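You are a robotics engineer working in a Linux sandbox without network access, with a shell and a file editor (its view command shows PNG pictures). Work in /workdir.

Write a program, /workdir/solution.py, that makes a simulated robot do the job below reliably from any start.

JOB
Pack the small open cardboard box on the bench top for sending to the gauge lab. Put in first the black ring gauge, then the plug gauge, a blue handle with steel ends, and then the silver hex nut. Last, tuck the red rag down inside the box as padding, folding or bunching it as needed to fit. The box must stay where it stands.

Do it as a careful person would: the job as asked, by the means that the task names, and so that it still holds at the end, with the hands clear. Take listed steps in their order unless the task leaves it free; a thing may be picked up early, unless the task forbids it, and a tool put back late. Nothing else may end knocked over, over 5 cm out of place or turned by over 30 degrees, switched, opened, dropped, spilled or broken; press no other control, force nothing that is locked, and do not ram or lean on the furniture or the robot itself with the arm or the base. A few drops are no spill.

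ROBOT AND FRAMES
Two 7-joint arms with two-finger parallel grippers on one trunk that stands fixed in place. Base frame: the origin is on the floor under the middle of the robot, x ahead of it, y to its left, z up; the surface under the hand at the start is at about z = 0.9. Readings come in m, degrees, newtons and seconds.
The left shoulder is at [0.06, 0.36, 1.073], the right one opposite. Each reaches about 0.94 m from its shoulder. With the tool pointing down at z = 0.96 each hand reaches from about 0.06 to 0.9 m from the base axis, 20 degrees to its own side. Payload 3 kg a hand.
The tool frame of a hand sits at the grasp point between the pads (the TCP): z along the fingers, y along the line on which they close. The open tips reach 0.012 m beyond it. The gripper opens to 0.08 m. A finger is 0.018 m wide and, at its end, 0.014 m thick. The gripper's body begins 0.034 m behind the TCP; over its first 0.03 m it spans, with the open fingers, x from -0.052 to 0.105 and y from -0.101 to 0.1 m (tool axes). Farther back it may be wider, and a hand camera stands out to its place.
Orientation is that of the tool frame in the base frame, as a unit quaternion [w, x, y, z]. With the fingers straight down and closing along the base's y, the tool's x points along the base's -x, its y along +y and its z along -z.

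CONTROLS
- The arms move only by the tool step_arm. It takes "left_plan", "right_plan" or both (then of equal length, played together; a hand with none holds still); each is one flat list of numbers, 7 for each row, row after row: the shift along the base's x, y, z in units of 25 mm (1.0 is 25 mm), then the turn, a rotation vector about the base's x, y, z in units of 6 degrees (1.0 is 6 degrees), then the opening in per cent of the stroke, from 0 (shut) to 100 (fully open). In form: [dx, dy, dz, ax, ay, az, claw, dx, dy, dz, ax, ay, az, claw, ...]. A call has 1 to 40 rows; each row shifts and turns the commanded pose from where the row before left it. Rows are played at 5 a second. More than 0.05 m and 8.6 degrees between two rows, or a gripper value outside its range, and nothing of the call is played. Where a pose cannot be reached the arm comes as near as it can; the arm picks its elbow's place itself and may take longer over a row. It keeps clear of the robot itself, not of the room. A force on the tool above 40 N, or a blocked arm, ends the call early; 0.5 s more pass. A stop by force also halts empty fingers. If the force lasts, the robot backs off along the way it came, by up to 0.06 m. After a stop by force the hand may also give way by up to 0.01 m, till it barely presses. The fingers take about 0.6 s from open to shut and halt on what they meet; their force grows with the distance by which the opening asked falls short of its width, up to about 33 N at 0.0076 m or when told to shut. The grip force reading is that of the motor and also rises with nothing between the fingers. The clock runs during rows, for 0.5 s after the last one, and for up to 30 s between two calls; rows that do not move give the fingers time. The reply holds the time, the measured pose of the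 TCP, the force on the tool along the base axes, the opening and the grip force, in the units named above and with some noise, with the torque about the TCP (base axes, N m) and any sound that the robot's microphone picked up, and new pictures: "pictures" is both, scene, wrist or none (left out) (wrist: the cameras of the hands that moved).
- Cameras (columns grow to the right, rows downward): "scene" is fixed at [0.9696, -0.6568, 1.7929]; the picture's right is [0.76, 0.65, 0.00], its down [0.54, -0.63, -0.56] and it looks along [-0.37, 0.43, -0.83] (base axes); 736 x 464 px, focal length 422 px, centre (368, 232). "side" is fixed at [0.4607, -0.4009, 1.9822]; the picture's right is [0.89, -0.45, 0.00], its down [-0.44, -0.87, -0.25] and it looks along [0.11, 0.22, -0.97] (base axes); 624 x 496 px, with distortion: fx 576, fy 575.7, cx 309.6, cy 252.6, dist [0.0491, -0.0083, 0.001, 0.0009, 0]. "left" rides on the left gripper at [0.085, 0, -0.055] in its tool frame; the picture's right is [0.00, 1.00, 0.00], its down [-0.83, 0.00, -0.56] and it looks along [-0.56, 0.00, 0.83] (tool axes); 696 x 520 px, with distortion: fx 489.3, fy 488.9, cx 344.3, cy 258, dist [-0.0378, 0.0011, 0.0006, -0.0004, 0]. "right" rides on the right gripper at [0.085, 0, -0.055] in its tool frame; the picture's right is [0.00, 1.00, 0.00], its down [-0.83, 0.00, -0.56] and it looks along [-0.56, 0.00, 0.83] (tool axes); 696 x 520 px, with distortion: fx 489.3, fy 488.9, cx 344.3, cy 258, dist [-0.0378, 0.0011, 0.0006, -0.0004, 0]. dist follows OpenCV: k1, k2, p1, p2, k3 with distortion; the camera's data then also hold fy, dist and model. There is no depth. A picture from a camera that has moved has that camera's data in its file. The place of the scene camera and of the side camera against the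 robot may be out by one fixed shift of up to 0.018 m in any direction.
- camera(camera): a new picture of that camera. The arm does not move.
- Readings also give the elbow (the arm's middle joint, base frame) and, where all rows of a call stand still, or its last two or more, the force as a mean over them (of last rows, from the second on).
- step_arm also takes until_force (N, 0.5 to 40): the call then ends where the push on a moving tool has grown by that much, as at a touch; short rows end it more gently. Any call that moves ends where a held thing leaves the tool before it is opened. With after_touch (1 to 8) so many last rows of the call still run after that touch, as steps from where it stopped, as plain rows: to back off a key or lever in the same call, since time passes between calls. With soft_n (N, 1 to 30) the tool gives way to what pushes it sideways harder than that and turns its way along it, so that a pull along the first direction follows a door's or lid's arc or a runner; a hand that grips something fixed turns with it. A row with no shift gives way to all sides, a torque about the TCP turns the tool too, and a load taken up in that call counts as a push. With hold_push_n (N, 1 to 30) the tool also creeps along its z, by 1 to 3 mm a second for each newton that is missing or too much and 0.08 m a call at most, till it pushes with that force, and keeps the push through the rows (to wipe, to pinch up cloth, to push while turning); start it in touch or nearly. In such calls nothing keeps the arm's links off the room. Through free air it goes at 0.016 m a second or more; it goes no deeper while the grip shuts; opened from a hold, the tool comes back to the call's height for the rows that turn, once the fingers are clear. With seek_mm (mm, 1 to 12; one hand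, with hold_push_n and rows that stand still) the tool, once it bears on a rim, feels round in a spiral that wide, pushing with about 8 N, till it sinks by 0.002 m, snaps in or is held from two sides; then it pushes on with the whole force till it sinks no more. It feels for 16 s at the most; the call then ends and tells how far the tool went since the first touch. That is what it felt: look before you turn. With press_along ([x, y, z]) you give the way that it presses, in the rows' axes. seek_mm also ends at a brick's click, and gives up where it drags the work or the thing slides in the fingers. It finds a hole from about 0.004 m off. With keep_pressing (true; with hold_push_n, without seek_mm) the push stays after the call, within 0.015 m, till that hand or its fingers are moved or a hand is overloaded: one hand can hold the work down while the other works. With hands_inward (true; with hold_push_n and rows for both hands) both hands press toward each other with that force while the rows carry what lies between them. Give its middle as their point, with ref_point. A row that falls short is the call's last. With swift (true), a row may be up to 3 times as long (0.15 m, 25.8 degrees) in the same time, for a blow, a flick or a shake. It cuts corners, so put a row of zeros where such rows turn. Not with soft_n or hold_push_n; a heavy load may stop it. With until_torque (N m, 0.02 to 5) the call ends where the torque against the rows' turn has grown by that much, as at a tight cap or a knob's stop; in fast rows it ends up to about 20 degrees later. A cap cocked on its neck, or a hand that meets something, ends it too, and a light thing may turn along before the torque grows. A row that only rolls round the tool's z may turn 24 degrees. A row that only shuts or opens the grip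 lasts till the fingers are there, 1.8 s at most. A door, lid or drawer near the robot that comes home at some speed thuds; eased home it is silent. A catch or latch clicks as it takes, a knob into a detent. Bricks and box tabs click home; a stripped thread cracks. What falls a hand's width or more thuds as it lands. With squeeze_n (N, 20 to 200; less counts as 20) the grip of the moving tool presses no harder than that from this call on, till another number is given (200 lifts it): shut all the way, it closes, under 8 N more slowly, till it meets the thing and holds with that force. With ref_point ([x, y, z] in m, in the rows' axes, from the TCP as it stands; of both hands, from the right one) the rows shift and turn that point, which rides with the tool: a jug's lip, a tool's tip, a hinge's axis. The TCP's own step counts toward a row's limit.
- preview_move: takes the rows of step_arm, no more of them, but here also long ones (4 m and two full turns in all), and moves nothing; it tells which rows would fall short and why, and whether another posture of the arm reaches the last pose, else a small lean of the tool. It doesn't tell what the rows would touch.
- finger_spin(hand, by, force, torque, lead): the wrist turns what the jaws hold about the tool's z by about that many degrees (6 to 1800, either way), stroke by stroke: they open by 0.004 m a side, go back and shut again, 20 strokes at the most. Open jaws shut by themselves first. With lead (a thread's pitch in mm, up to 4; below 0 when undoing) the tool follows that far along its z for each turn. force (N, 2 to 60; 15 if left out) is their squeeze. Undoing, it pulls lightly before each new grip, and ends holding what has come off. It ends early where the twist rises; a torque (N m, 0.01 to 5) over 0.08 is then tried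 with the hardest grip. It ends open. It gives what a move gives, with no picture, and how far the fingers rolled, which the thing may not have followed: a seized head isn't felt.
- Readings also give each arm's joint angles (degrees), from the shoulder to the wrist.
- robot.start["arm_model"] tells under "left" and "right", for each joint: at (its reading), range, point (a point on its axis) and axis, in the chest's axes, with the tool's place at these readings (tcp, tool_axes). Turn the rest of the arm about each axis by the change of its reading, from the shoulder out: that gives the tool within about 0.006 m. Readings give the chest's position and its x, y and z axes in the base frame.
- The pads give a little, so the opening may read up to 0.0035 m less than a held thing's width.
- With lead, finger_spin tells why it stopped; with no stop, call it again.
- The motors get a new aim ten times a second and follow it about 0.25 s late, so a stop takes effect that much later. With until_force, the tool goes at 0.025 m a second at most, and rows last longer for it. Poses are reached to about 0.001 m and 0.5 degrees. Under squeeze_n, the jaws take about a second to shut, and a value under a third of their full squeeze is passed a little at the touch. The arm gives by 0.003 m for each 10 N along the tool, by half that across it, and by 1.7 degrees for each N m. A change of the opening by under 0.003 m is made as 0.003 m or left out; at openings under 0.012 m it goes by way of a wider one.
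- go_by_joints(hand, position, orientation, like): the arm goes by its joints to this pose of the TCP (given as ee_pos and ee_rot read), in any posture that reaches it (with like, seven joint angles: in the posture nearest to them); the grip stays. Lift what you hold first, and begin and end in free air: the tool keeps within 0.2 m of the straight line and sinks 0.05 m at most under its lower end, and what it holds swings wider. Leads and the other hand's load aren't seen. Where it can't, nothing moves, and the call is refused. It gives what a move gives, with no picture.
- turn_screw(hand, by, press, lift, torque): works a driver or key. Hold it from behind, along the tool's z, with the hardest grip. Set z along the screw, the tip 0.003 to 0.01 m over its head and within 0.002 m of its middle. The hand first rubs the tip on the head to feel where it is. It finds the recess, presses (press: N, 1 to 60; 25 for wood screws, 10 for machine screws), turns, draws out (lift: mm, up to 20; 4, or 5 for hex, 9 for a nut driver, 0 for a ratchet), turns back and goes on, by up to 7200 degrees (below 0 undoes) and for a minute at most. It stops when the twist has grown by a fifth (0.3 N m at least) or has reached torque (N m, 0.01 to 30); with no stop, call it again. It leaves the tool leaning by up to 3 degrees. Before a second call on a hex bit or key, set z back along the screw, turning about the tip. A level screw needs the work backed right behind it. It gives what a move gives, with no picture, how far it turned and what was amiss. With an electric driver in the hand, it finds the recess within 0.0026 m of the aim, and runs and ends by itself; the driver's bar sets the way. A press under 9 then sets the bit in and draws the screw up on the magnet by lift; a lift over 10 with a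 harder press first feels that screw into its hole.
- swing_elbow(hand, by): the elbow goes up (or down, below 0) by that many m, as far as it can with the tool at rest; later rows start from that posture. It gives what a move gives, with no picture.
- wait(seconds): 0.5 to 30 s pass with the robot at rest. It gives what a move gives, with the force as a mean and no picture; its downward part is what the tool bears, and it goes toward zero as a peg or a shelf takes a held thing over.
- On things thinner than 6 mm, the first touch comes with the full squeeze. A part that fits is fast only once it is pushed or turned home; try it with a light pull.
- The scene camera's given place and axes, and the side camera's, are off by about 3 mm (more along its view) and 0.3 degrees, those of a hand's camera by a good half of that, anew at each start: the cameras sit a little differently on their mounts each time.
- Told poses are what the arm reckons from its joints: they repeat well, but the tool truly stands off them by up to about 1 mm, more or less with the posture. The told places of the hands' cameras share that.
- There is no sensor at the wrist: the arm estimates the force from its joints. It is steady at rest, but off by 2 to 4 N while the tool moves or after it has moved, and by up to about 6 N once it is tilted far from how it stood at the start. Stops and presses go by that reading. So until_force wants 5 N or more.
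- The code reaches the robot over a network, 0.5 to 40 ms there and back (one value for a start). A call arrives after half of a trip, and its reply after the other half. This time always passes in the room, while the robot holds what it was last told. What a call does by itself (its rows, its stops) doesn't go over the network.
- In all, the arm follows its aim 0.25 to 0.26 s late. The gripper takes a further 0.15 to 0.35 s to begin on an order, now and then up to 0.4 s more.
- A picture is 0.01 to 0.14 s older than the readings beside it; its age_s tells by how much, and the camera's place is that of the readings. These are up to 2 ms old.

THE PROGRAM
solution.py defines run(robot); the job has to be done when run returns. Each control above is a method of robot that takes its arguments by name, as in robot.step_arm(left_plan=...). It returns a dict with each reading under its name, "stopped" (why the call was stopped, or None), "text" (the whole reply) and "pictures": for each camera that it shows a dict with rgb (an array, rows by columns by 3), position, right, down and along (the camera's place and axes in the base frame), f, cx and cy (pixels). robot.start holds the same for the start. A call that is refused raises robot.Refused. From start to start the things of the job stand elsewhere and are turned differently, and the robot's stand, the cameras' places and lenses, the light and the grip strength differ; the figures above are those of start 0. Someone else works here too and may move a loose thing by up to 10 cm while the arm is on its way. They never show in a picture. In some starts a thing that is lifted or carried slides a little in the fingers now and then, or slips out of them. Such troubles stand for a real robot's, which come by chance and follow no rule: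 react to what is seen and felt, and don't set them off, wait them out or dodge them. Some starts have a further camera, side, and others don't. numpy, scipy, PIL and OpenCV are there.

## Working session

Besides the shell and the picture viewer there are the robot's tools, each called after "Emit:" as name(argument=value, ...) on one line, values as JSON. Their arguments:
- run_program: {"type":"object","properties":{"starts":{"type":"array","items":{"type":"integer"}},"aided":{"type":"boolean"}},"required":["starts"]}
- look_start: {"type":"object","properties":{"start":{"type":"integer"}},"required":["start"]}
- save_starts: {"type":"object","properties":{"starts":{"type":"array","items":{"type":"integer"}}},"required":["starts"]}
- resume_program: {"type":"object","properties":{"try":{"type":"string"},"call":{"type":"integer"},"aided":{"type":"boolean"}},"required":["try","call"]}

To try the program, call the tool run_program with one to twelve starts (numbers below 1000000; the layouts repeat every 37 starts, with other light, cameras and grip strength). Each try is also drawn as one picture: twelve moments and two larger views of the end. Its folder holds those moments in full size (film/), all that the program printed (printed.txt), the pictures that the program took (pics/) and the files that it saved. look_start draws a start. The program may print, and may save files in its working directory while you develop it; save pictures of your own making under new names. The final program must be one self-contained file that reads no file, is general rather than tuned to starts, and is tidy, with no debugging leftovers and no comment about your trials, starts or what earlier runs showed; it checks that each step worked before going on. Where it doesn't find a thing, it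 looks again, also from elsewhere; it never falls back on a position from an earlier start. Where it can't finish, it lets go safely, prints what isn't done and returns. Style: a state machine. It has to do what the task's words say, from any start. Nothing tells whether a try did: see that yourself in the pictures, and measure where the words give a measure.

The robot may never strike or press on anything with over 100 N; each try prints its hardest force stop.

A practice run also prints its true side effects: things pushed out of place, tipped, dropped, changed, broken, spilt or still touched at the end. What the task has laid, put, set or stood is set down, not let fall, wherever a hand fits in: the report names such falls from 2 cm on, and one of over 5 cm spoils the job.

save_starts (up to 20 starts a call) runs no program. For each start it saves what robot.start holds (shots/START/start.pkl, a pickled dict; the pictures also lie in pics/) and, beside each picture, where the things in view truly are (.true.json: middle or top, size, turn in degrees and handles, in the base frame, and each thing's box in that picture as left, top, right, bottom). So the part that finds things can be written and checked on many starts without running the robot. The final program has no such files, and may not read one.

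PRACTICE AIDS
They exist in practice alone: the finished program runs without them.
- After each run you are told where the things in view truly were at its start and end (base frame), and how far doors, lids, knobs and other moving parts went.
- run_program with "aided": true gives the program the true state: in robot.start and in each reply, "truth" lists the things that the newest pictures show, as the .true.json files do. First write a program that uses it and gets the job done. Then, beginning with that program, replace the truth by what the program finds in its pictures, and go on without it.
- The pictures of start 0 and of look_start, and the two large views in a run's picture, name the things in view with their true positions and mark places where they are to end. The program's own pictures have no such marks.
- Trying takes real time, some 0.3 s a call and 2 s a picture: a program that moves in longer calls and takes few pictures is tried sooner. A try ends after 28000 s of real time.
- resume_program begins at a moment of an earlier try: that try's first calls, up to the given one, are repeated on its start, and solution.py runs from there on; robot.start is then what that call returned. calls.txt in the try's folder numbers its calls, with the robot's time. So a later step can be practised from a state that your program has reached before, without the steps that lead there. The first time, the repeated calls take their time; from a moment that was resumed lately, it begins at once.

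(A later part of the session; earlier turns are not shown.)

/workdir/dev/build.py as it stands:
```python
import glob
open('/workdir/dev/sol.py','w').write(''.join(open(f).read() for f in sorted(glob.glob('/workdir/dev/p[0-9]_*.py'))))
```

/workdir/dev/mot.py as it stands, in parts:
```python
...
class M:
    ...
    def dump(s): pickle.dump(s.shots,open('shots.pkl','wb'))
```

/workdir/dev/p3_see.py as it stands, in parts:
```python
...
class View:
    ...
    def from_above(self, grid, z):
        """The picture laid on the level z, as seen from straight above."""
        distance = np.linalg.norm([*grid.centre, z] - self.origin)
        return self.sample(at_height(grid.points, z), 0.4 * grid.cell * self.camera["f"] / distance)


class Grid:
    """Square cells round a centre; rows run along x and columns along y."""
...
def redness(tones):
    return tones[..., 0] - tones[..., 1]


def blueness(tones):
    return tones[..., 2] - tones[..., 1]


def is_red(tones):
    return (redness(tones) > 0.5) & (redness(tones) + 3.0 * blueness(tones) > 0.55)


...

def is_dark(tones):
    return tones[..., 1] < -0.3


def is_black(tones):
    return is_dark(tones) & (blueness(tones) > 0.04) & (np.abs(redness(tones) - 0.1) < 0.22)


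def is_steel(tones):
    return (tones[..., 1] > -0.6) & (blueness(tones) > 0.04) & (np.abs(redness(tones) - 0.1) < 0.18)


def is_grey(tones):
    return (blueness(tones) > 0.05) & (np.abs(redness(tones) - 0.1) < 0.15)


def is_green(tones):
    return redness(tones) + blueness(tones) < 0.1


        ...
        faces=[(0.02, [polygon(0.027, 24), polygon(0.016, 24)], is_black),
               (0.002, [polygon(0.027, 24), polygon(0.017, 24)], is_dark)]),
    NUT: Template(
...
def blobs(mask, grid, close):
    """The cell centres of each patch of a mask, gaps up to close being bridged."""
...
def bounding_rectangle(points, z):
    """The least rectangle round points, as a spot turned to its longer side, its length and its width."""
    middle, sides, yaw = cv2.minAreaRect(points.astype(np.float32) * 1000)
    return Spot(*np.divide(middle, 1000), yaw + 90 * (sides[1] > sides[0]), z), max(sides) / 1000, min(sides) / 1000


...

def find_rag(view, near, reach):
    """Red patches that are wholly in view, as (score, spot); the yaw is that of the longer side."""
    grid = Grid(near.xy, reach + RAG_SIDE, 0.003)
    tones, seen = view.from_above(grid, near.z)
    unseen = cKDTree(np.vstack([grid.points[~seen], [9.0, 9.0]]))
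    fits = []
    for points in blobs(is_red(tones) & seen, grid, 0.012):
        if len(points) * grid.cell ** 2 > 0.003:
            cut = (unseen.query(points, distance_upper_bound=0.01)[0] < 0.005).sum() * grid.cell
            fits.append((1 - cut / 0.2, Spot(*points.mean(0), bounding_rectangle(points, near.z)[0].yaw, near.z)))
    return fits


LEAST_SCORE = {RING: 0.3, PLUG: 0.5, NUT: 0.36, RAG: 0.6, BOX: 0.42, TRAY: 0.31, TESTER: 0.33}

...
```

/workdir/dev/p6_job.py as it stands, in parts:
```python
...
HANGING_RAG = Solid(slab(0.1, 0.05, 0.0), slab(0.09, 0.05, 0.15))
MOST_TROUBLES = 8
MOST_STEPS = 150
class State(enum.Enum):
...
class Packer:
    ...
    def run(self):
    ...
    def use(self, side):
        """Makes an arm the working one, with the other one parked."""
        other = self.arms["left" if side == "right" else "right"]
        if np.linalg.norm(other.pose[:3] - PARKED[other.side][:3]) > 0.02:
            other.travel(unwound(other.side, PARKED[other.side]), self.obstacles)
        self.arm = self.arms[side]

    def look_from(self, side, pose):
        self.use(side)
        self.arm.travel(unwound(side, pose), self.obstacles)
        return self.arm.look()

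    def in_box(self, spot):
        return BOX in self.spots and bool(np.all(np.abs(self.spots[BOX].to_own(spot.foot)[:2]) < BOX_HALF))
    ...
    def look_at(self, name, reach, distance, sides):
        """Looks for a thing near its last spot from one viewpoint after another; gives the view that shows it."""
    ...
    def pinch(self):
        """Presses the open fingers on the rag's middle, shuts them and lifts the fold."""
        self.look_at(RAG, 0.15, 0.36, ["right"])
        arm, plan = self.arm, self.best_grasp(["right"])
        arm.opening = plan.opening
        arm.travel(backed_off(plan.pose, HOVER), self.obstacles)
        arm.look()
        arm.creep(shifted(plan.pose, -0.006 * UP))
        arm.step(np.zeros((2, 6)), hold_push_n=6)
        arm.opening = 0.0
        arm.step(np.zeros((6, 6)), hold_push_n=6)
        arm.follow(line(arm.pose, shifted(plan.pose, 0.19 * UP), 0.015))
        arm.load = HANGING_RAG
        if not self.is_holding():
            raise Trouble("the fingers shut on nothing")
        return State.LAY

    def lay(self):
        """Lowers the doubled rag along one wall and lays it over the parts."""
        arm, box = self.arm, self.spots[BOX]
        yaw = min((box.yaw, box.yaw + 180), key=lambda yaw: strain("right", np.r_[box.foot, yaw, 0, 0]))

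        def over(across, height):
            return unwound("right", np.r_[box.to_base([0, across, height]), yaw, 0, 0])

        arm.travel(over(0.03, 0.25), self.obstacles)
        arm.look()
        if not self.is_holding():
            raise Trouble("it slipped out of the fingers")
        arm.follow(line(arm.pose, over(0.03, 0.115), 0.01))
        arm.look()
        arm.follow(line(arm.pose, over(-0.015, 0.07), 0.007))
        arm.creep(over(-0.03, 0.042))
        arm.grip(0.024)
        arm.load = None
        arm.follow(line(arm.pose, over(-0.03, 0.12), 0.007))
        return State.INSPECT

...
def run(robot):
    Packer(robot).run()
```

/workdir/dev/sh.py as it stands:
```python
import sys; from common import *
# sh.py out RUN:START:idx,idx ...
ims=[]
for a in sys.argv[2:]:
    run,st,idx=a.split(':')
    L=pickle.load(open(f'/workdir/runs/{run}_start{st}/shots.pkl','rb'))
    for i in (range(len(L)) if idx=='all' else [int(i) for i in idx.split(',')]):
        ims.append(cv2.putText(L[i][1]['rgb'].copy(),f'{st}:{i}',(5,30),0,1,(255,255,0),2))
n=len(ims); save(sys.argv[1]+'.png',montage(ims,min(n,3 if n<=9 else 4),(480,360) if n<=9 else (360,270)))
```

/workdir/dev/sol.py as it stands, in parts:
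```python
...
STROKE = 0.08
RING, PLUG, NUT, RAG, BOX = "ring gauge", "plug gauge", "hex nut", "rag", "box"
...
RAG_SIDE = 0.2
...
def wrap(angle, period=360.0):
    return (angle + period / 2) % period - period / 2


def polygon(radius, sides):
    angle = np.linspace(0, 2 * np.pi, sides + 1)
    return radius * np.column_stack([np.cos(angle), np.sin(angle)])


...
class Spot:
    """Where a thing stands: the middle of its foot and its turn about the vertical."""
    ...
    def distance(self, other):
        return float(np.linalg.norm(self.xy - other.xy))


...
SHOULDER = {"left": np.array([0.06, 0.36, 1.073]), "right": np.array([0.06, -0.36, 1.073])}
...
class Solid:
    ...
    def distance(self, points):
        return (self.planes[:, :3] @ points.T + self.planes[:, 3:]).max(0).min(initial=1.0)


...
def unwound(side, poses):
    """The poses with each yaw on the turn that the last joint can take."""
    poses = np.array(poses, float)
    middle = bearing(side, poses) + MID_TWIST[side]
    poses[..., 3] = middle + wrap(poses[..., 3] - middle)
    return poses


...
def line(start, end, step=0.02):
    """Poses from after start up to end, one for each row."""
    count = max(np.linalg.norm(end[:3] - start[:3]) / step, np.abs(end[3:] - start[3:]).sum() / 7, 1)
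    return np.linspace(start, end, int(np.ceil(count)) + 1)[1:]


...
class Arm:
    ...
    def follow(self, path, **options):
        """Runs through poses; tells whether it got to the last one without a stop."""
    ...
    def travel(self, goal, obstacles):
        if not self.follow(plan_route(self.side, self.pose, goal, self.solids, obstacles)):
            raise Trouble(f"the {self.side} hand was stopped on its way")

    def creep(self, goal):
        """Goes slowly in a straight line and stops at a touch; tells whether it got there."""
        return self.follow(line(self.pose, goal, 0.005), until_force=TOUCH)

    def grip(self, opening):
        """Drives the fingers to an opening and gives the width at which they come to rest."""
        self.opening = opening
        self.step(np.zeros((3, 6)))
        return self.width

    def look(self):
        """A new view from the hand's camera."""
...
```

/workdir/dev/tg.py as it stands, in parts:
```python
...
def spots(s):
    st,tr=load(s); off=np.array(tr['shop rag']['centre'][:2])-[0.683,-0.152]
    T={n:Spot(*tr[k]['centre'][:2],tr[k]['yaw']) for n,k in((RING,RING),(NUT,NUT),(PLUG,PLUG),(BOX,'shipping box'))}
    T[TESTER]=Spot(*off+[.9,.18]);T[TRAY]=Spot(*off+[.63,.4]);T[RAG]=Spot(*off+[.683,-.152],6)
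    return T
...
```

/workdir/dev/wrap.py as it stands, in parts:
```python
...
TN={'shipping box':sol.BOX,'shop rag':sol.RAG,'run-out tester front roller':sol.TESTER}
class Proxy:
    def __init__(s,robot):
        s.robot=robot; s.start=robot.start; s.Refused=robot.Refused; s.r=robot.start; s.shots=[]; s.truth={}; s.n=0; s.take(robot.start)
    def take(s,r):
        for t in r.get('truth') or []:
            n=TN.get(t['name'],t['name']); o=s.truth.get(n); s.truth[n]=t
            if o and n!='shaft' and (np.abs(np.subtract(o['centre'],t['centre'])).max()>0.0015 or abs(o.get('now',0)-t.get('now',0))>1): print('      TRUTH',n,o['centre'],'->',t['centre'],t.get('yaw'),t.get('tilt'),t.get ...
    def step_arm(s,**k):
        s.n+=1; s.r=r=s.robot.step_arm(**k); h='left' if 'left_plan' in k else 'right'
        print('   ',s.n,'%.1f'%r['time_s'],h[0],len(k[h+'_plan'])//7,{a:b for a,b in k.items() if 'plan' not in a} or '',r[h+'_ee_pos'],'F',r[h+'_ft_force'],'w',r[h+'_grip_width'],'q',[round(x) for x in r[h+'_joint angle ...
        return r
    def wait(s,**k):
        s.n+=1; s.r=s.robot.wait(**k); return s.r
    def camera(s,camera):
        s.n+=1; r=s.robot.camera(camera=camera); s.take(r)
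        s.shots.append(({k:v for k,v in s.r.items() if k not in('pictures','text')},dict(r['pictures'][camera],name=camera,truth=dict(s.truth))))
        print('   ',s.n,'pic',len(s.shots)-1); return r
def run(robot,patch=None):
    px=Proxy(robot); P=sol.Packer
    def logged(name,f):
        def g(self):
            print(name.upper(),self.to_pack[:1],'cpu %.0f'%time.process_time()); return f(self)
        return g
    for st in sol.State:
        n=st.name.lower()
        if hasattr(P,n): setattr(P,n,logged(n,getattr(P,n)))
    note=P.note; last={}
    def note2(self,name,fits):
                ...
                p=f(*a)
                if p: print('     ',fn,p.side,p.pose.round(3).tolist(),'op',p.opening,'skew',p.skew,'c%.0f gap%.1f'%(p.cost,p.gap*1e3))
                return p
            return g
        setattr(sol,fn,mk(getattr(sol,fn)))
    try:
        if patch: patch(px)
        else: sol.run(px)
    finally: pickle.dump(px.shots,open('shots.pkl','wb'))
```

```bash
cd /workdir; python - <<'EOF'
p='/workdir/dev/p3_see.py'; s=open(p).read()
a=s.index('def is_dark'); b=s.index('def is_green')
s=s[:a]+'''def is_dark(tones):
    return tones[..., 1] < -0.3


def is_grey(tones):
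    return (blueness(tones) > 0.04) & (np.abs(redness(tones) - 0.08) < 0.2)


def is_steel(tones):
    return is_grey(tones) & (tones[..., 1] > -0.6)


def is_black(tones):
    """Black steel, which a highlight can make as bright as the bench."""
    return is_grey(tones) & (tones[..., 1] < 0.3)


'''+s[b:]
s=s.replace("(0.002, [polygon(0.027, 24), polygon(0.017, 24)], is_dark)]),","(0.002, [polygon(0.027, 24), polygon(0.017, 24)], lambda tones: is_dark(tones) | is_black(tones))]),")
a=s.index('def find_rag'); b=s.index('LEAST_SCORE')
s=s[:a]+'''def find_rag(view, near, reach):
    """Red patches, as (share of the spread rag's area, spot)."""
    grid = Grid(near.xy, reach + RAG_SIDE / 2, 0.003)
    tones, seen = view.from_above(grid, near.z)
    return [(len(points) * (grid.cell / RAG_SIDE) ** 2,
             Spot(*points.mean(0), bounding_rectangle(points, near.z)[0].yaw, near.z))
            for points in blobs(is_red(tones) & seen, grid, 0.012)]


'''+s[b:]
s=s.replace("RAG: 0.6,","RAG: 0.1,")
open(p,'w').write(s)

p='/workdir/dev/p6_job.py'; s=open(p).read()
s=s.replace('''        self.use(side)
        self.arm.travel(unwound(side, pose), self.obstacles)
''','''        self.use(side)
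        if not self.arm.load:
            self.arm.opening = STROKE
        self.arm.travel(unwound(side, pose), self.obstacles)
''')
s=s.replace('''        self.look_at(RAG, 0.15, 0.36, ["right"])
''','''        expected = self.spots[RAG]
        self.look_at(RAG, 0.15, 0.36, ["right"])
        if self.spots[RAG].distance(expected) > 0.025:
            return State.PINCH
''')
s=s.replace('''        arm.travel(over(0.03, 0.25), self.obstacles)
''','''        arm.travel(over(0.015, 0.25), self.obstacles)
''')
s=s.replace('''        arm.follow(line(arm.pose, over(0.03, 0.115), 0.01))
        arm.look()
        arm.follow(line(arm.pose, over(-0.015, 0.07), 0.007))
        arm.creep(over(-0.03, 0.042))
        arm.grip(0.024)
        arm.load = None
        arm.follow(line(arm.pose, over(-0.03, 0.12), 0.007))
''','''        way = [arm.pose] + [over(*point) for point in LAYING]
        arm.follow(np.vstack([line(*leg, 0.008) for leg in zip(way, way[1:])]))
        arm.look()
        arm.creep(over(-0.035, 0.042))
        arm.grip(0.014)
        arm.load = None
        arm.follow(line(arm.pose, over(-0.035, 0.12), 0.007))
''')
s=s.replace("MOST_TROUBLES = 8","LAYING = [(0.015, 0.145), (0.055, 0.13), (0.055, 0.112), (0.02, 0.105), (-0.015, 0.09), (-0.035, 0.07)]\nMOST_TROUBLES = 5")
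open(p,'w').write(s)

p='/workdir/dev/wrap.py'; s=open(p).read()
s=s.replace("def run(robot,patch=None):\n","def run(robot,patch=None):\n    import sys; out=sys.stdout; sys.stdout=open('log.txt','w',buffering=1)\n")
s=s.replace("    finally: pickle.dump(px.shots,open('shots.pkl','wb'))","""    finally:
        pickle.dump(px.shots,open('shots.pkl','wb')); sys.stdout=out
        L=[l.strip()[:70] for l in open('log.txt') if ': ' in l and not l.startswith(' ')]
        print(L[:6],'rag top',px.truth.get('rag',{}).get('top_z'),'cpu %.0f'%time.process_time())""")
s=s.replace("'q',[round(x) for x in r[h+'_joint angles']],","'q',[round(x) for x in r[h+'_joint angles']],'el %.2f'%off(r,h),")
s=s.replace("class Proxy:","""def off(r,h):
    e=np.array(r[h+'_elbow'])-sol.SHOULDER[h]; p=np.array(r[h+'_ee_pos'])-sol.SHOULDER[h]
    return (p[0]*e[1]-p[1]*e[0])/np.hypot(*p[:2])
class Proxy:""")
s=s.replace("    def wait(s,**k):","    def swing_elbow(s,**k):\n        s.n+=1; s.r=r=s.robot.swing_elbow(**k); h=k['hand']; print('   ',s.n,'swing',r[h+'_ee_pos'],r[h+'_joint angles'],off(r,h),r['stopped']); return r\n    def wait(s,**k):")
open(p,'w').write(s)
EOF
cd dev; python build.py; python tp.py RING,NUT 2>&1 | cut -c1-200
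```

```text
ring gauge
  2 0:0.61(-0,-1,0) 1:0.61(1,-1,0) 2:0.56(1,-0,0) 3:0.60(-0,-2,0) 5:0.56(0,-1,0) BAD []
  4 0:0.60(-3,3,-0) 3:0.56(0,-1,-0) 5:0.57(-1,2,-0) 6:0.35(1,-1,-0) BAD []
  5 1:0.51(0,1,-0) 2:0.48(-2,-3,-0) 5:0.47(-1,1,-0) BAD []
  6 0:0.57(-2,1,0) 1:0.58(-0,0,0) 2:0.44(-1,-1,0) 5:0.60(-1,1,0) BAD []
  8 0:0.47(-3,1,-0) 1:0.60(-3,1,-0) 2:0.57(-3,-2,-0) 5:0.54(-5,0,-0) BAD []
  15 1:0.55(-2,-0,0) 2:0.48(-2,-1,0) 3:0.49(-2,-1,0) 5:0.51(-4,-0,0) BAD []
  16 1:0.51(1,-1,-0) 2:0.57(-1,-1,-0) 3:0.32(-5,-3,-0) 5:0.46(-3,1,-0) BAD []
  18 1:0.54(-3,1,0) 2:0.56(1,1,0) 5:0.51(-3,2,0) 6:0.35(-1,0,0) BAD []
36.65457773208618
hex nut
  2 1:0.64(-1,-1,-1) 2:0.68(0,0,1) 3:0.60(-1,-1,1) 5:0.61(-2,-1,1) BAD []
  4 3:0.89(-1,-1,0) 6:0.68(0,0,0) BAD []
  5 0:0.52(-3,2,1) 1:0.55(-1,0,1) 2:0.57(-3,-4,-1) 5:0.53(-3,1,1) BAD []
  6 0:0.63(-1,3,1) 1:0.66(0,1,1) 2:0.59(-1,-0,1) 3:0.76(-2,-1,-1) 5:0.67(-1,2,1) 6:0.55(-2,-1,1) BAD []
  8 0:0.86(-2,0,0) 1:0.72(-2,-1,0) 2:0.68(-1,-1,0) 3:0.69(-2,-2,0) 5:0.82(-3,-1,0) BAD []
  15 0:0.90(-1,-0,0) 5:0.83(-2,-1,0) BAD []
  16 3:0.86(-2,-2,0) 5:0.72(-1,1,0) 5:0.44(-7,5,-2) 6:0.65(-2,-3,0) BAD []
  18 0:0.56(-4,-1,0) 1:0.61(-4,-2,0) 5:0.72(-3,-1,0) BAD []
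35.40761923789978
```

Emit:
run_program(starts=[1,2,4,5], aided=true)

```text
start 1: the program ran to its end; ended at 328 s after 120 calls; force stops 0; side effects: none; picture: runs/008_start1/film.png
truly, at the start (base frame, m): ring gauge middle [0.868, 0.072, 0.91], turned -111.0 degrees; shipping box middle [0.757, -0.548, 0.935], turned -4.0 degrees; plug gauge middle [0.858, -0.112, 0.91], turned -165.0 degrees; hex nut middle [0.669, 0.001, 0.907], turned 89.0 degrees; shop rag middle [0.783, -0.252, 0.901], its own corners [[0.67, -0.163, 0.901], [0.692, -0.359, 0.901], [0.889, -0.338, 0.901], [0.867, -0.142, 0.901]], 100% lying open
truly, at the end (base frame, m): ring gauge middle [0.717, -0.522, 0.914], turned 69.0 degrees; shipping box middle [0.76, -0.548, 0.935], turned -4.0 degrees; plug gauge middle [0.808, -0.557, 0.914], turned -94.0 degrees; hex nut middle [0.719, -0.575, 0.911], turned 86.0 degrees; shop rag middle [0.76, -0.563, 0.924], its own corners [[0.855, -0.514, 0.905], [0.688, -0.503, 0.925], [0.666, -0.559, 0.905], [0.834, -0.523, 0.916]], 46% lying open; pen middle [0.74, -0.772, 0.905], turned -90.0 degrees; wipes drawer middle [0.796, -0.55, 0.764], slid to -0.0 (shut 0.0, open 0.368); crack tester clamp lever middle [0.986, -0.87, 1.07], turned to 0.0 degrees (shut 0.0, open 60.0); crack tester sprung tail contact middle [1.05, -0.811, 0.986], slid to 0.0 (shut 0.0, open 0.007); shaft middle [0.73, 0.383, 0.915], turned -90.0 degrees; shaft middle [0.729, 0.327, 0.915], turned -90.0 degrees; parts tray middle [0.73, 0.3, 0.912], turned -90.0 degrees; crack tester power switch middle [1.163, -0.497, 1.18], turned to -0.0 degrees (shut 0.0, open 70.0)
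truly, parts that move: run-out tester crank turns from 0 (shut) to 360 (open) degrees: 0 at the start, 0 to 0 on the way, 0 at the end; run-out tester front roller turns from 0 (shut) to 360 (open) degrees: 0 at the start, 0 to 0 on the way, 0 at the end; run-out tester dial plunger slides from 0 (shut) to 6 (open) mm: -0 at the start, -0 to -0 on the way, -0 at the end; run-out tester rear roller turns from 0 (shut) to 360 (open) degrees: 0 at the start, 0 to 0 on the way, 0 at the end; wipes drawer slides from 0 (shut) to 368 (open) mm: -0 at the start, -0 to -0 on the way, -0 at the end; roughness tester trace button slides from 0 (shut) to 5 (open) mm: -0 at the start, -0 to -0 on the way, -0 at the end; crack tester sprung tail contact slides from 0 (shut) to 7 (open) mm: 0 at the start, 0 to 0 on the way, 0 at the end; crack tester clamp lever turns from 0 (shut) to 60 (open) degrees: 0 at the start, 0 to 0 on the way, 0 at the end
['left: []'] rag top 0.956 cpu 61

start 2: the program ran to its end; ended at 184 s after 58 calls; force stops 0; side effects: none; picture: runs/008_start2/film.png
truly, at the start (base frame, m): ring gauge middle [0.681, 0.078, 0.91], turned -86.0 degrees; shipping box middle [0.778, -0.514, 0.935], turned 86.0 degrees; plug gauge middle [0.904, -0.048, 0.91], turned -81.0 degrees; hex nut middle [0.825, 0.017, 0.907], turned 49.0 degrees; shop rag middle [0.733, -0.202, 0.901], its own corners [[0.62, -0.113, 0.901], [0.642, -0.309, 0.901], [0.839, -0.288, 0.901], [0.817, -0.092, 0.901]], 100% lying open; shaft middle [0.682, 0.266, 0.915], turned -91.0 degrees; shaft middle [0.678, 0.323, 0.915], turned -90.0 degrees; parts tray middle [0.68, 0.35, 0.912], turned -90.0 degrees; shaft middle [0.679, 0.377, 0.915], turned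 -90.0 degrees
truly, at the end (base frame, m): ring gauge middle [0.803, -0.476, 0.914], turned 10.0 degrees; shipping box middle [0.779, -0.519, 0.935], turned 86.0 degrees; plug gauge middle [0.904, -0.048, 0.91], turned -81.0 degrees; hex nut middle [0.825, 0.017, 0.907], turned 49.0 degrees; shop rag middle [0.733, -0.202, 0.901], its own corners [[0.62, -0.113, 0.901], [0.642, -0.309, 0.901], [0.839, -0.288, 0.901], [0.817, -0.092, 0.901]], 100% lying open; run-out tester crank middle [0.951, -0.029, 0.98], turned to 0.0 degrees (shut 0.0, open 360.0); run-out tester front roller middle [0.95, 0.13, 0.97], turned to 0.0 degrees (shut 0.0, open 360.0); run-out tester rear roller middle [0.99, 0.13, 0.97], turned to 0.0 degrees (shut 0.0, open 360.0); run-out tester dial plunger middle [0.998, 0.13, 0.993], slid to -0.0 (shut 0.0, open 0.006); shaft middle [0.68, 0.433, 0.915], turned -90.0 degrees; shaft middle [0.679, 0.377, 0.915], turned -90.0 degrees; shaft middle [0.678, 0.323, 0.915], turned -90.0 degrees; parts tray middle [0.68, 0.35, 0.912], turned -90.0 degrees; shaft middle [0.682, 0.266, 0.915], turned -91.0 degrees
truly, parts that move: run-out tester crank turns from 0 (shut) to 360 (open) degrees: 0 at the start, 0 to 0 on the way, 0 at the end; run-out tester front roller turns from 0 (shut) to 360 (open) degrees: 0 at the start, 0 to 0 on the way, 0 at the end; run-out tester rear roller turns from 0 (shut) to 360 (open) degrees: 0 at the start, 0 to 0 on the way, 0 at the end; run-out tester dial plunger slides from 0 (shut) to 6 (open) mm: -0 at the start, -0 to -0 on the way, -0 at the end; wipes drawer slides from 0 (shut) to 368 (open) mm: -0 at the start, -0 to -0 on the way, -0 at the end; crack tester sprung tail contact slides from 0 (shut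) to 7 (open) mm: 0 at the start, 0 to 0 on the way, 0 at the end
['plug gauge: no hand can take it where it lies', 'plug gauge: no hand can take it where it lies', 'plug gauge: no hand can take it where it lies', 'plug gauge: no hand can take it where it lies', 'plug gauge: no hand can take it where it lies', 'plug gauge: no hand can take it where it lies'] rag top 0.901 cpu 31

start 4: the program ran to its end; ended at 249 s after 110 calls; force stops 0; side effects: none; picture: runs/008_start4/film.png
truly, at the start (base frame, m): ring gauge middle [0.623, -0.038, 0.91], turned -152.0 degrees; shipping box middle [0.714, -0.473, 0.935], turned 1.0 degrees; plug gauge middle [0.85, 0.001, 0.91], turned 86.0 degrees; hex nut middle [0.576, -0.113, 0.907], turned 56.0 degrees; shop rag middle [0.733, -0.252, 0.901], its own corners [[0.62, -0.163, 0.901], [0.642, -0.359, 0.901], [0.839, -0.338, 0.901], [0.817, -0.142, 0.901]], 100% lying open; shaft middle [0.682, 0.216, 0.915], turned -91.0 degrees; shaft middle [0.678, 0.273, 0.915], turned -90.0 degrees; parts tray middle [0.68, 0.3, 0.912], turned -90.0 degrees; shaft middle [0.679, 0.327, 0.915], turned -90.0 degrees; shaft middle [0.68, 0.383, 0.915], turned -90.0 degrees; run-out tester front roller middle [0.95, 0.08, 0.97], turned to 0.0 degrees (shut 0.0, open 360.0); run-out tester dial plunger middle [0.998, 0.08, 0.993], slid to -0.0 (shut 0.0, open 0.006); run-out tester rear roller middle [0.99, 0.08, 0.97], turned to 0.0 degrees (shut 0.0, open 360.0)
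truly, at the end (base frame, m): ring gauge middle [0.669, -0.452, 0.914], turned 43.0 degrees; shipping box middle [0.714, -0.473, 0.935], turned 1.0 degrees; plug gauge middle [0.762, -0.469, 0.914], turned 91.0 degrees; hex nut middle [0.681, -0.512, 0.911], turned 92.0 degrees; shop rag middle [0.713, -0.487, 0.921], its own corners [[0.806, -0.426, 0.905], [0.623, -0.44, 0.919], [0.613, -0.489, 0.905], [0.788, -0.431, 0.91]], 54% lying open; shaft middle [0.68, 0.383, 0.915], turned -90.0 degrees; pen middle [0.652, -0.8, 0.905], turned -90.0 degrees; shaft middle [0.679, 0.327, 0.915], turned -90.0 degrees; parts tray middle [0.68, 0.3, 0.912], turned -90.0 degrees; shaft middle [0.678, 0.273, 0.915], turned -90.0 degrees; shaft middle [0.682, 0.216, 0.915], turned -91.0 degrees
truly, parts that move: run-out tester front roller turns from 0 (shut) to 360 (open) degrees: 0 at the start, 0 to 0 on the way, 0 at the end; run-out tester dial plunger slides from 0 (shut) to 6 (open) mm: -0 at the start, -0 to -0 on the way, -0 at the end; run-out tester rear roller turns from 0 (shut) to 360 (open) degrees: 0 at the start, 0 to 0 on the way, 0 at the end; run-out tester crank turns from 0 (shut) to 360 (open) degrees: 0 at the start, 0 to 0 on the way, 0 at the end; wipes drawer slides from 0 (shut) to 368 (open) mm: -0 at the start, -0 to -0 on the way, -0 at the end
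['hex nut: the right hand was stopped on its way', 'left: []'] rag top 0.943 cpu 36

start 5: the program ran to its end; ended at 404 s after 149 calls; force stops 0; side effects: none; picture: runs/008_start5/film.png
truly, at the start (base frame, m): ring gauge middle [0.905, 0.101, 0.91], turned 175.0 degrees; shipping box middle [0.724, -0.603, 0.935], turned 169.0 degrees; plug gauge middle [0.753, 0.108, 0.91], turned -26.0 degrees; hex nut middle [0.874, 0.226, 0.907], turned -107.0 degrees; shop rag middle [0.783, -0.252, 0.901], its own corners [[0.67, -0.163, 0.901], [0.692, -0.359, 0.901], [0.889, -0.338, 0.901], [0.867, -0.142, 0.901]], 100% lying open; shaft middle [0.732, 0.216, 0.915], turned -91.0 degrees; shaft middle [0.728, 0.273, 0.915], turned -90.0 degrees; parts tray middle [0.73, 0.3, 0.912], turned -90.0 degrees; shaft middle [0.729, 0.327, 0.915], turned -90.0 degrees; shaft middle [0.73, 0.383, 0.915], turned -90.0 degrees
truly, at the end (base frame, m): ring gauge middle [0.684, -0.576, 0.914], turned -13.0 degrees; shipping box middle [0.724, -0.603, 0.935], turned 169.0 degrees; plug gauge middle [0.769, -0.617, 0.914], turned -101.0 degrees; hex nut middle [0.683, -0.632, 0.911], turned -102.0 degrees; shop rag middle [0.719, -0.615, 0.921], its own corners [[0.826, -0.579, 0.905], [0.645, -0.544, 0.921], [0.618, -0.601, 0.905], [0.802, -0.577, 0.916]], 54% lying open; pen middle [0.805, -0.8, 0.905], turned -90.0 degrees; wipes drawer middle [0.796, -0.55, 0.764], slid to -0.0 (shut 0.0, open 0.368); crack tester clamp lever middle [0.986, -0.87, 1.07], turned to 0.0 degrees (shut 0.0, open 60.0); shaft middle [0.73, 0.383, 0.915], turned -90.0 degrees; crack tester sprung tail contact middle [1.05, -0.811, 0.986], slid to 0.0 (shut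 0.0, open 0.007); shaft middle [0.729, 0.327, 0.915], turned -90.0 degrees; crack tester tail quill middle [1.05, -0.855, 0.986], slid to 0.0 (shut 0.0, open 0.044); parts tray middle [0.73, 0.3, 0.912], turned -90.0 degrees; shaft middle [0.728, 0.273, 0.915], turned -90.0 degrees
truly, parts that move: run-out tester crank turns from 0 (shut) to 360 (open) degrees: 0 at the start, 0 to 0 on the way, 0 at the end; run-out tester front roller turns from 0 (shut) to 360 (open) degrees: 0 at the start, 0 to 0 on the way, 0 at the end; run-out tester dial plunger slides from 0 (shut) to 6 (open) mm: -0 at the start, -0 to -0 on the way, -0 at the end; run-out tester rear roller turns from 0 (shut) to 360 (open) degrees: 0 at the start, 0 to 0 on the way, 0 at the end; wipes drawer slides from 0 (shut) to 368 (open) mm: -0 at the start, -0 to -0 on the way, -0 at the end; roughness tester trace button slides from 0 (shut) to 5 (open) mm: -0 at the start, -0 to -0 on the way, -0 at the end; roughness tester power switch turns from 0 (shut) to 70 (open) degrees: 0 at the start, 0 to 0 on the way, 0 at the end; crack tester clamp lever turns from 0 (shut) to 60 (open) degrees: 0 at the start, 0 to 0 on the way, 0 at the end
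['plug gauge: it slipped out of the fingers', 'left: []'] rag top 0.943 cpu 69
```

```bash
cd /workdir/runs; grep -A16 -m1 "^CARRY" 008_start2/log.txt | cut -c1-170; grep "see run-out\|see plug" 008_start2/log.txt | head; echo; grep -B12 -A14 "hex nut: the" 008_start4/log.txt | cut -c1-170; echo; grep -B10 -A12 "plug gauge: it sl" 008_start5/log.txt | cut -c1-170; grep -h TRUTH 008_start[145]/log.txt | grep -v rag; grep -ho "el [-0-9.]*" 008*/log.txt | sort -k2 -n | sed -n '1p;$p'; cd ../dev; python sh.py a 008:2:1,4 008:1:-1 008:4:-2 008:5:-2,-1
```

```text
CARRY ['ring gauge'] cpu 23
      plan_stow right [0.803, -0.476, 0.927, 175.6, -15.0, 0.0] op 0.071 skew 0.0 c19 gap9.4
    24 77.7 r 31  [0.8024, -0.4773, 1.0136] F [-0.3, -0.8, -1.9] w 0.0587 q [-32, 48, 32, 62, -8, 76, -182] el -0.07 
      TRUTH ring gauge [0.681, 0.078, 0.91] -> [0.801, -0.475, 1.008] 9.0 15  
    25 pic 8
box again False
    26 82.2 r 18 {'until_force': 7.0} [0.8044, -0.4764, 0.927] F [-0.7, -0.5, 2.9] w 0.0587 q [-32, 52, 31, 68, -10, 66, -183] el -0.07 
set down at [ 1.100e-03  0.000e+00  2.000e-04  3.673e-01  6.339e-01 -6.910e-02]
    27 83.0 r 1  [0.8043, -0.4771, 0.9274] F [0.8, -1.2, -0.9] w 0.0587 q [-32, 52, 31, 68, -10, 67, -183] el -0.07 
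    28 84.5 r 3  [0.8048, -0.477, 0.9288] F [0.8, -2.3, 2.3] w 0.0706 q [-32, 52, 31, 68, -10, 66, -183] el -0.07 
    29 87.0 r 10  [0.804, -0.4757, 1.0232] F [1.4, 1.1, 0.8] w 0.0706 q [-31, 48, 32, 60, -8, 78, -182] el -0.07 
CHECK ['ring gauge'] cpu 24
    30 93.9 r 32  [0.7318, -0.5056, 1.1101] F [0.2, -1.4, 0.7] w 0.0796 q [-12, 29, 0, 71, 0, 85, 0] el -0.00 
      TRUTH ring gauge [0.801, -0.475, 1.008] -> [0.803, -0.476, 0.914] 10.0 0  
      TRUTH box [0.778, -0.514, 0.935] -> [0.779, -0.519, 0.935] 86.0 0  
    31 pic 9
      see box 0.84 [ 0.779 -0.52 ] -94 err [-0.4 -0.8] -0.4 tilt 0
      see plug gauge 0.97 [ 0.905 -0.043] 99 err [1.1 5. ] 0.3 tilt 0
      see run-out tester 0.52 [0.952 0.129] 0 err [ 1.8 -0.8] 0.0 tilt None
      see plug gauge 0.90 [ 0.907 -0.035] 98 err [ 3.  13.5] -0.7 tilt 0
      see plug gauge 0.96 [ 0.904 -0.044] 99 err [-0.4  4.1] 0.3 tilt 0
      see plug gauge 0.85 [ 0.906 -0.034] 98 err [ 2.3 14. ] -0.6 tilt 0
      see plug gauge 0.97 [ 0.903 -0.044] 99 err [-0.6  4.3] 0.3 tilt 0
      see plug gauge 0.89 [ 0.906 -0.035] 98 err [ 2.3 13.5] -0.7 tilt 0
      see plug gauge 0.96 [ 0.903 -0.044] 99 err [-0.6  4.2] 0.5 tilt 0
      see plug gauge 0.86 [ 0.906 -0.035] 98 err [ 2.2 13. ] -1.0 tilt 0
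      see plug gauge 0.97 [ 0.904 -0.042] 99 err [0.4 5.8] 0.2 tilt 0

GRASP ['hex nut'] cpu 31
      plan_grasp right [0.576, -0.114, 0.915, 56.0, 0.0, 0.0] op 0.054 skew 0.0 c3 gap10.0
    65 154.6 r 1  [0.5755, -0.1141, 1.0054] F [-0.8, 1.0, 0.9] w 0.054 q [8, 8, 18, 119, -4, 53, -28] el -0.01 
    66 157.5 r 12 {'until_force': 7.0} [0.5758, -0.114, 0.9503] F [0.3, 0.9, 2.7] w 0.054 q [8, 13, 18, 121, -5, 47, -27] el -0.02 
    67 pic 18
      see hex nut 0.59 [ 0.576 -0.112] -4 err [-0.5  0.5] 0.0 tilt 0
    68 159.7 r 8 {'until_force': 7.0} [0.5757, -0.1143, 0.9152] F [0.0, -0.9, 0.7] w 0.054 q [9, 17, 17, 122, -7, 42, -26] el -0.02 
    69 161.2 r 3  [0.5758, -0.1143, 0.915] F [0.0, -1.0, 0.6] w 0.0302 q [9, 17, 17, 122, -7, 42, -26] el -0.03 
    70 162.5 r 4  [0.5753, -0.1139, 0.9501] F [-0.8, 0.3, -0.6] w 0.0302 q [8, 13, 18, 121, -5, 46, -27] el -0.02 
CARRY ['hex nut'] cpu 31
      plan_stow right [0.684, -0.511, 0.923, 91.6, 15.0, 0.0] op 0.042 skew 0.0 c16 gap8.4
    71 164.6 r 23  [0.5983, -0.1975, 0.9661] F [-0.4, -0.1, 0.2] w 0.0 q [1, 11, 16, 121, -1, 51, -46] el -0.02 stopped in row 6 (right hand): the held thing left the too
hex nut: the right hand was stopped on its way
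RECOVER ['hex nut'] cpu 32
    72 165.7 r 3  [0.5983, -0.1974, 0.9661] F [-0.3, 0.0, -0.1] w 0.0 q [1, 11, 15, 121, -2, 51, -46] el -0.02 
    73 167.4 r 3  [0.5983, -0.1974, 0.9661] F [-0.2, 0.0, -0.1] w 0.08 q [1, 11, 15, 121, -2, 51, -46] el -0.02 
SEARCH ['hex nut'] cpu 32
    74 170.3 r 12  [0.6031, -0.1952, 1.1338] F [-1.2, 1.9, -0.5] w 0.08 q [6, 16, 12, 87, -2, 98, 2] el -0.01 
      TRUTH hex nut [0.576, -0.113, 0.907] -> [0.595, -0.166, 0.907] 66.0 0  
    75 pic 19
      see hex nut 0.83 [ 0.594 -0.166] 6 err [-0.7  0.1] 0.0 tilt 0
APPROACH ['hex nut'] cpu 32
      plan_grasp left [0.594, -0.166, 0.915, -114.0, 0.0, 0.0] op 0.054 skew 0.0 c3 gap10.0
      plan_grasp right [0.594, -0.166, 0.915, 66.0, 0.0, 0.0] op 0.054 skew 0.0 c3 gap10.0
    76 174.0 r 12  [0.5935, -0.1666, 1.0052] F [-0.2, 0.1, -0.6] w 0.054 q [4, 8, 16, 120, -3, 53, -44] el -0.01 
    77 pic 20
      see hex nut 0.64 [ 0.595 -0.165] 6 err [-0.2  1.1] 0.0 tilt 0

GRASP ['plug gauge'] cpu 59
      plan_grasp right [0.659, 0.022, 0.915, 144.162, 0.0, 0.0] op 0.046 skew 0.0 c4 gap10.0
    74 227.3 r 1  [0.6585, 0.0217, 1.0044] F [1.1, -0.9, 1.4] w 0.0459 q [22, 33, 13, 82, -8, 66, -108] el -0.02 
    75 230.0 r 11 {'until_force': 7.0} [0.6587, 0.0222, 0.9504] F [-0.7, -0.3, 2.2] w 0.0459 q [22, 36, 13, 85, -9, 60, -107] el -0.03 
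    76 pic 20
      see plug gauge 0.89 [0.658 0.023] 144 err [-6.   4.6] 0.2 tilt 0
    77 232.2 r 8 {'until_force': 7.0} [0.6589, 0.0226, 0.9159] F [0.6, -1.1, 1.7] w 0.0459 q [22, 39, 13, 86, -9, 56, -107] el -0.03 
    78 233.7 r 3  [0.659, 0.0226, 0.9159] F [1.4, 0.5, 3.2] w 0.021 q [22, 39, 13, 86, -9, 56, -106] el -0.03 
    79 235.2 r 4  [0.6581, 0.0218, 0.9505] F [-0.2, 0.4, -0.5] w 0.0 q [22, 36, 13, 86, -9, 59, -107] el -0.03 stopped in row 4 (right hand): the held thing left the tool
CARRY ['plug gauge'] cpu 59
plug gauge: it slipped out of the fingers
RECOVER ['plug gauge'] cpu 59
    80 236.3 r 3  [0.6581, 0.0218, 0.9502] F [-0.2, 0.4, -0.6] w 0.0 q [22, 36, 13, 86, -9, 59, -107] el -0.03 
    81 238.1 r 3  [0.6581, 0.0218, 0.9502] F [-0.2, 0.4, -0.5] w 0.0801 q [22, 36, 13, 86, -9, 59, -107] el -0.03 
SEARCH ['plug gauge'] cpu 59
    82 242.4 r 19  [0.6124, -0.0089, 1.1272] F [1.3, 0.5, 1.8] w 0.0801 q [33, 21, 0, 80, 0, 83, 0] el -0.00 
      TRUTH plug gauge [0.664, 0.018, 0.91] -> [0.679, 0.046, 0.91] -31.0 120  
    83 pic 21
      see plug gauge 0.92 [0.675 0.046] 149 err [-4.  0.] 0.5 tilt 120
APPROACH ['plug gauge'] cpu 59
      plan_grasp left [0.675, 0.046, 0.915, -30.53, 0.0, 0.0] op 0.046 skew 0.0 c3 gap10.0
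      plan_grasp right [0.675, 0.046, 0.915, 149.47, 0.0, 0.0] op 0.046 skew 0.0 c4 gap10.0
    84 248.1 r 20  [0.6753, 0.0468, 1.0052] F [0.0, -0.9, 2.1] w 0.0459 q [24, 39, 14, 72, -10, 70, -111] el -0.02 
      TRUTH ring gauge [0.868, 0.072, 0.91] -> [0.7, -0.1, 0.91] -127.0 0  
      TRUTH ring gauge [0.7, -0.1, 0.91] -> [0.719, -0.524, 1.011] 69.0 16  
      TRUTH ring gauge [0.719, -0.524, 1.011] -> [0.717, -0.522, 0.914] 69.0 0  
      TRUTH box [0.757, -0.548, 0.935] -> [0.76, -0.548, 0.935] -4.0 0  
      TRUTH plug gauge [0.858, -0.112, 0.91] -> [0.718, -0.103, 0.91] -160.0 0  
      TRUTH plug gauge [0.718, -0.103, 0.91] -> [0.805, -0.558, 1.009] -94.0 15  
      TRUTH plug gauge [0.805, -0.558, 1.009] -> [0.808, -0.557, 0.914] -94.0 0  
      TRUTH hex nut [0.669, 0.001, 0.907] -> [0.721, -0.574, 1.005] 86.0 18  
      TRUTH hex nut [0.721, -0.574, 1.005] -> [0.719, -0.575, 0.911] 86.0 0  
      TRUTH ring gauge [0.623, -0.038, 0.91] -> [0.671, -0.451, 1.009] 45.0 15  
      TRUTH ring gauge [0.671, -0.451, 1.009] -> [0.669, -0.452, 0.914] 43.0 0  
      TRUTH plug gauge [0.85, 0.001, 0.91] -> [0.734, -0.034, 0.91] 37.0 60  
      TRUTH plug gauge [0.734, -0.034, 0.91] -> [0.758, -0.468, 1.012] 91.0 81  
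      TRUTH plug gauge [0.758, -0.468, 1.012] -> [0.762, -0.469, 0.914] 91.0 60  
      TRUTH hex nut [0.576, -0.113, 0.907] -> [0.595, -0.166, 0.907] 66.0 0  
      TRUTH hex nut [0.595, -0.166, 0.907] -> [0.682, -0.512, 1.004] 92.0 15  
      TRUTH hex nut [0.682, -0.512, 1.004] -> [0.681, -0.512, 0.911] 92.0 0  
      TRUTH ring gauge [0.905, 0.101, 0.91] -> [0.682, -0.001, 0.91] 162.0 0  
      TRUTH ring gauge [0.682, -0.001, 0.91] -> [0.687, -0.574, 1.012] -14.0 15  
      TRUTH ring gauge [0.687, -0.574, 1.012] -> [0.684, -0.576, 0.914] -13.0 0  
      TRUTH plug gauge [0.753, 0.108, 0.91] -> [0.664, 0.018, 0.91] -36.0 0  
      TRUTH plug gauge [0.664, 0.018, 0.91] -> [0.679, 0.046, 0.91] -31.0 120  
      TRUTH plug gauge [0.679, 0.046, 0.91] -> [0.766, -0.617, 1.009] -101.0 105  
      TRUTH plug gauge [0.766, -0.617, 1.009] -> [0.769, -0.617, 0.914] -101.0 120  
      TRUTH hex nut [0.874, 0.226, 0.907] -> [0.663, 0.019, 0.907] -127.0 0  
      TRUTH hex nut [0.663, 0.019, 0.907] -> [0.683, -0.63, 1.002] -103.0 15  
      TRUTH hex nut [0.683, -0.63, 1.002] -> [0.683, -0.632, 0.911] -102.0 0  
el -0.07
el 0.07
```

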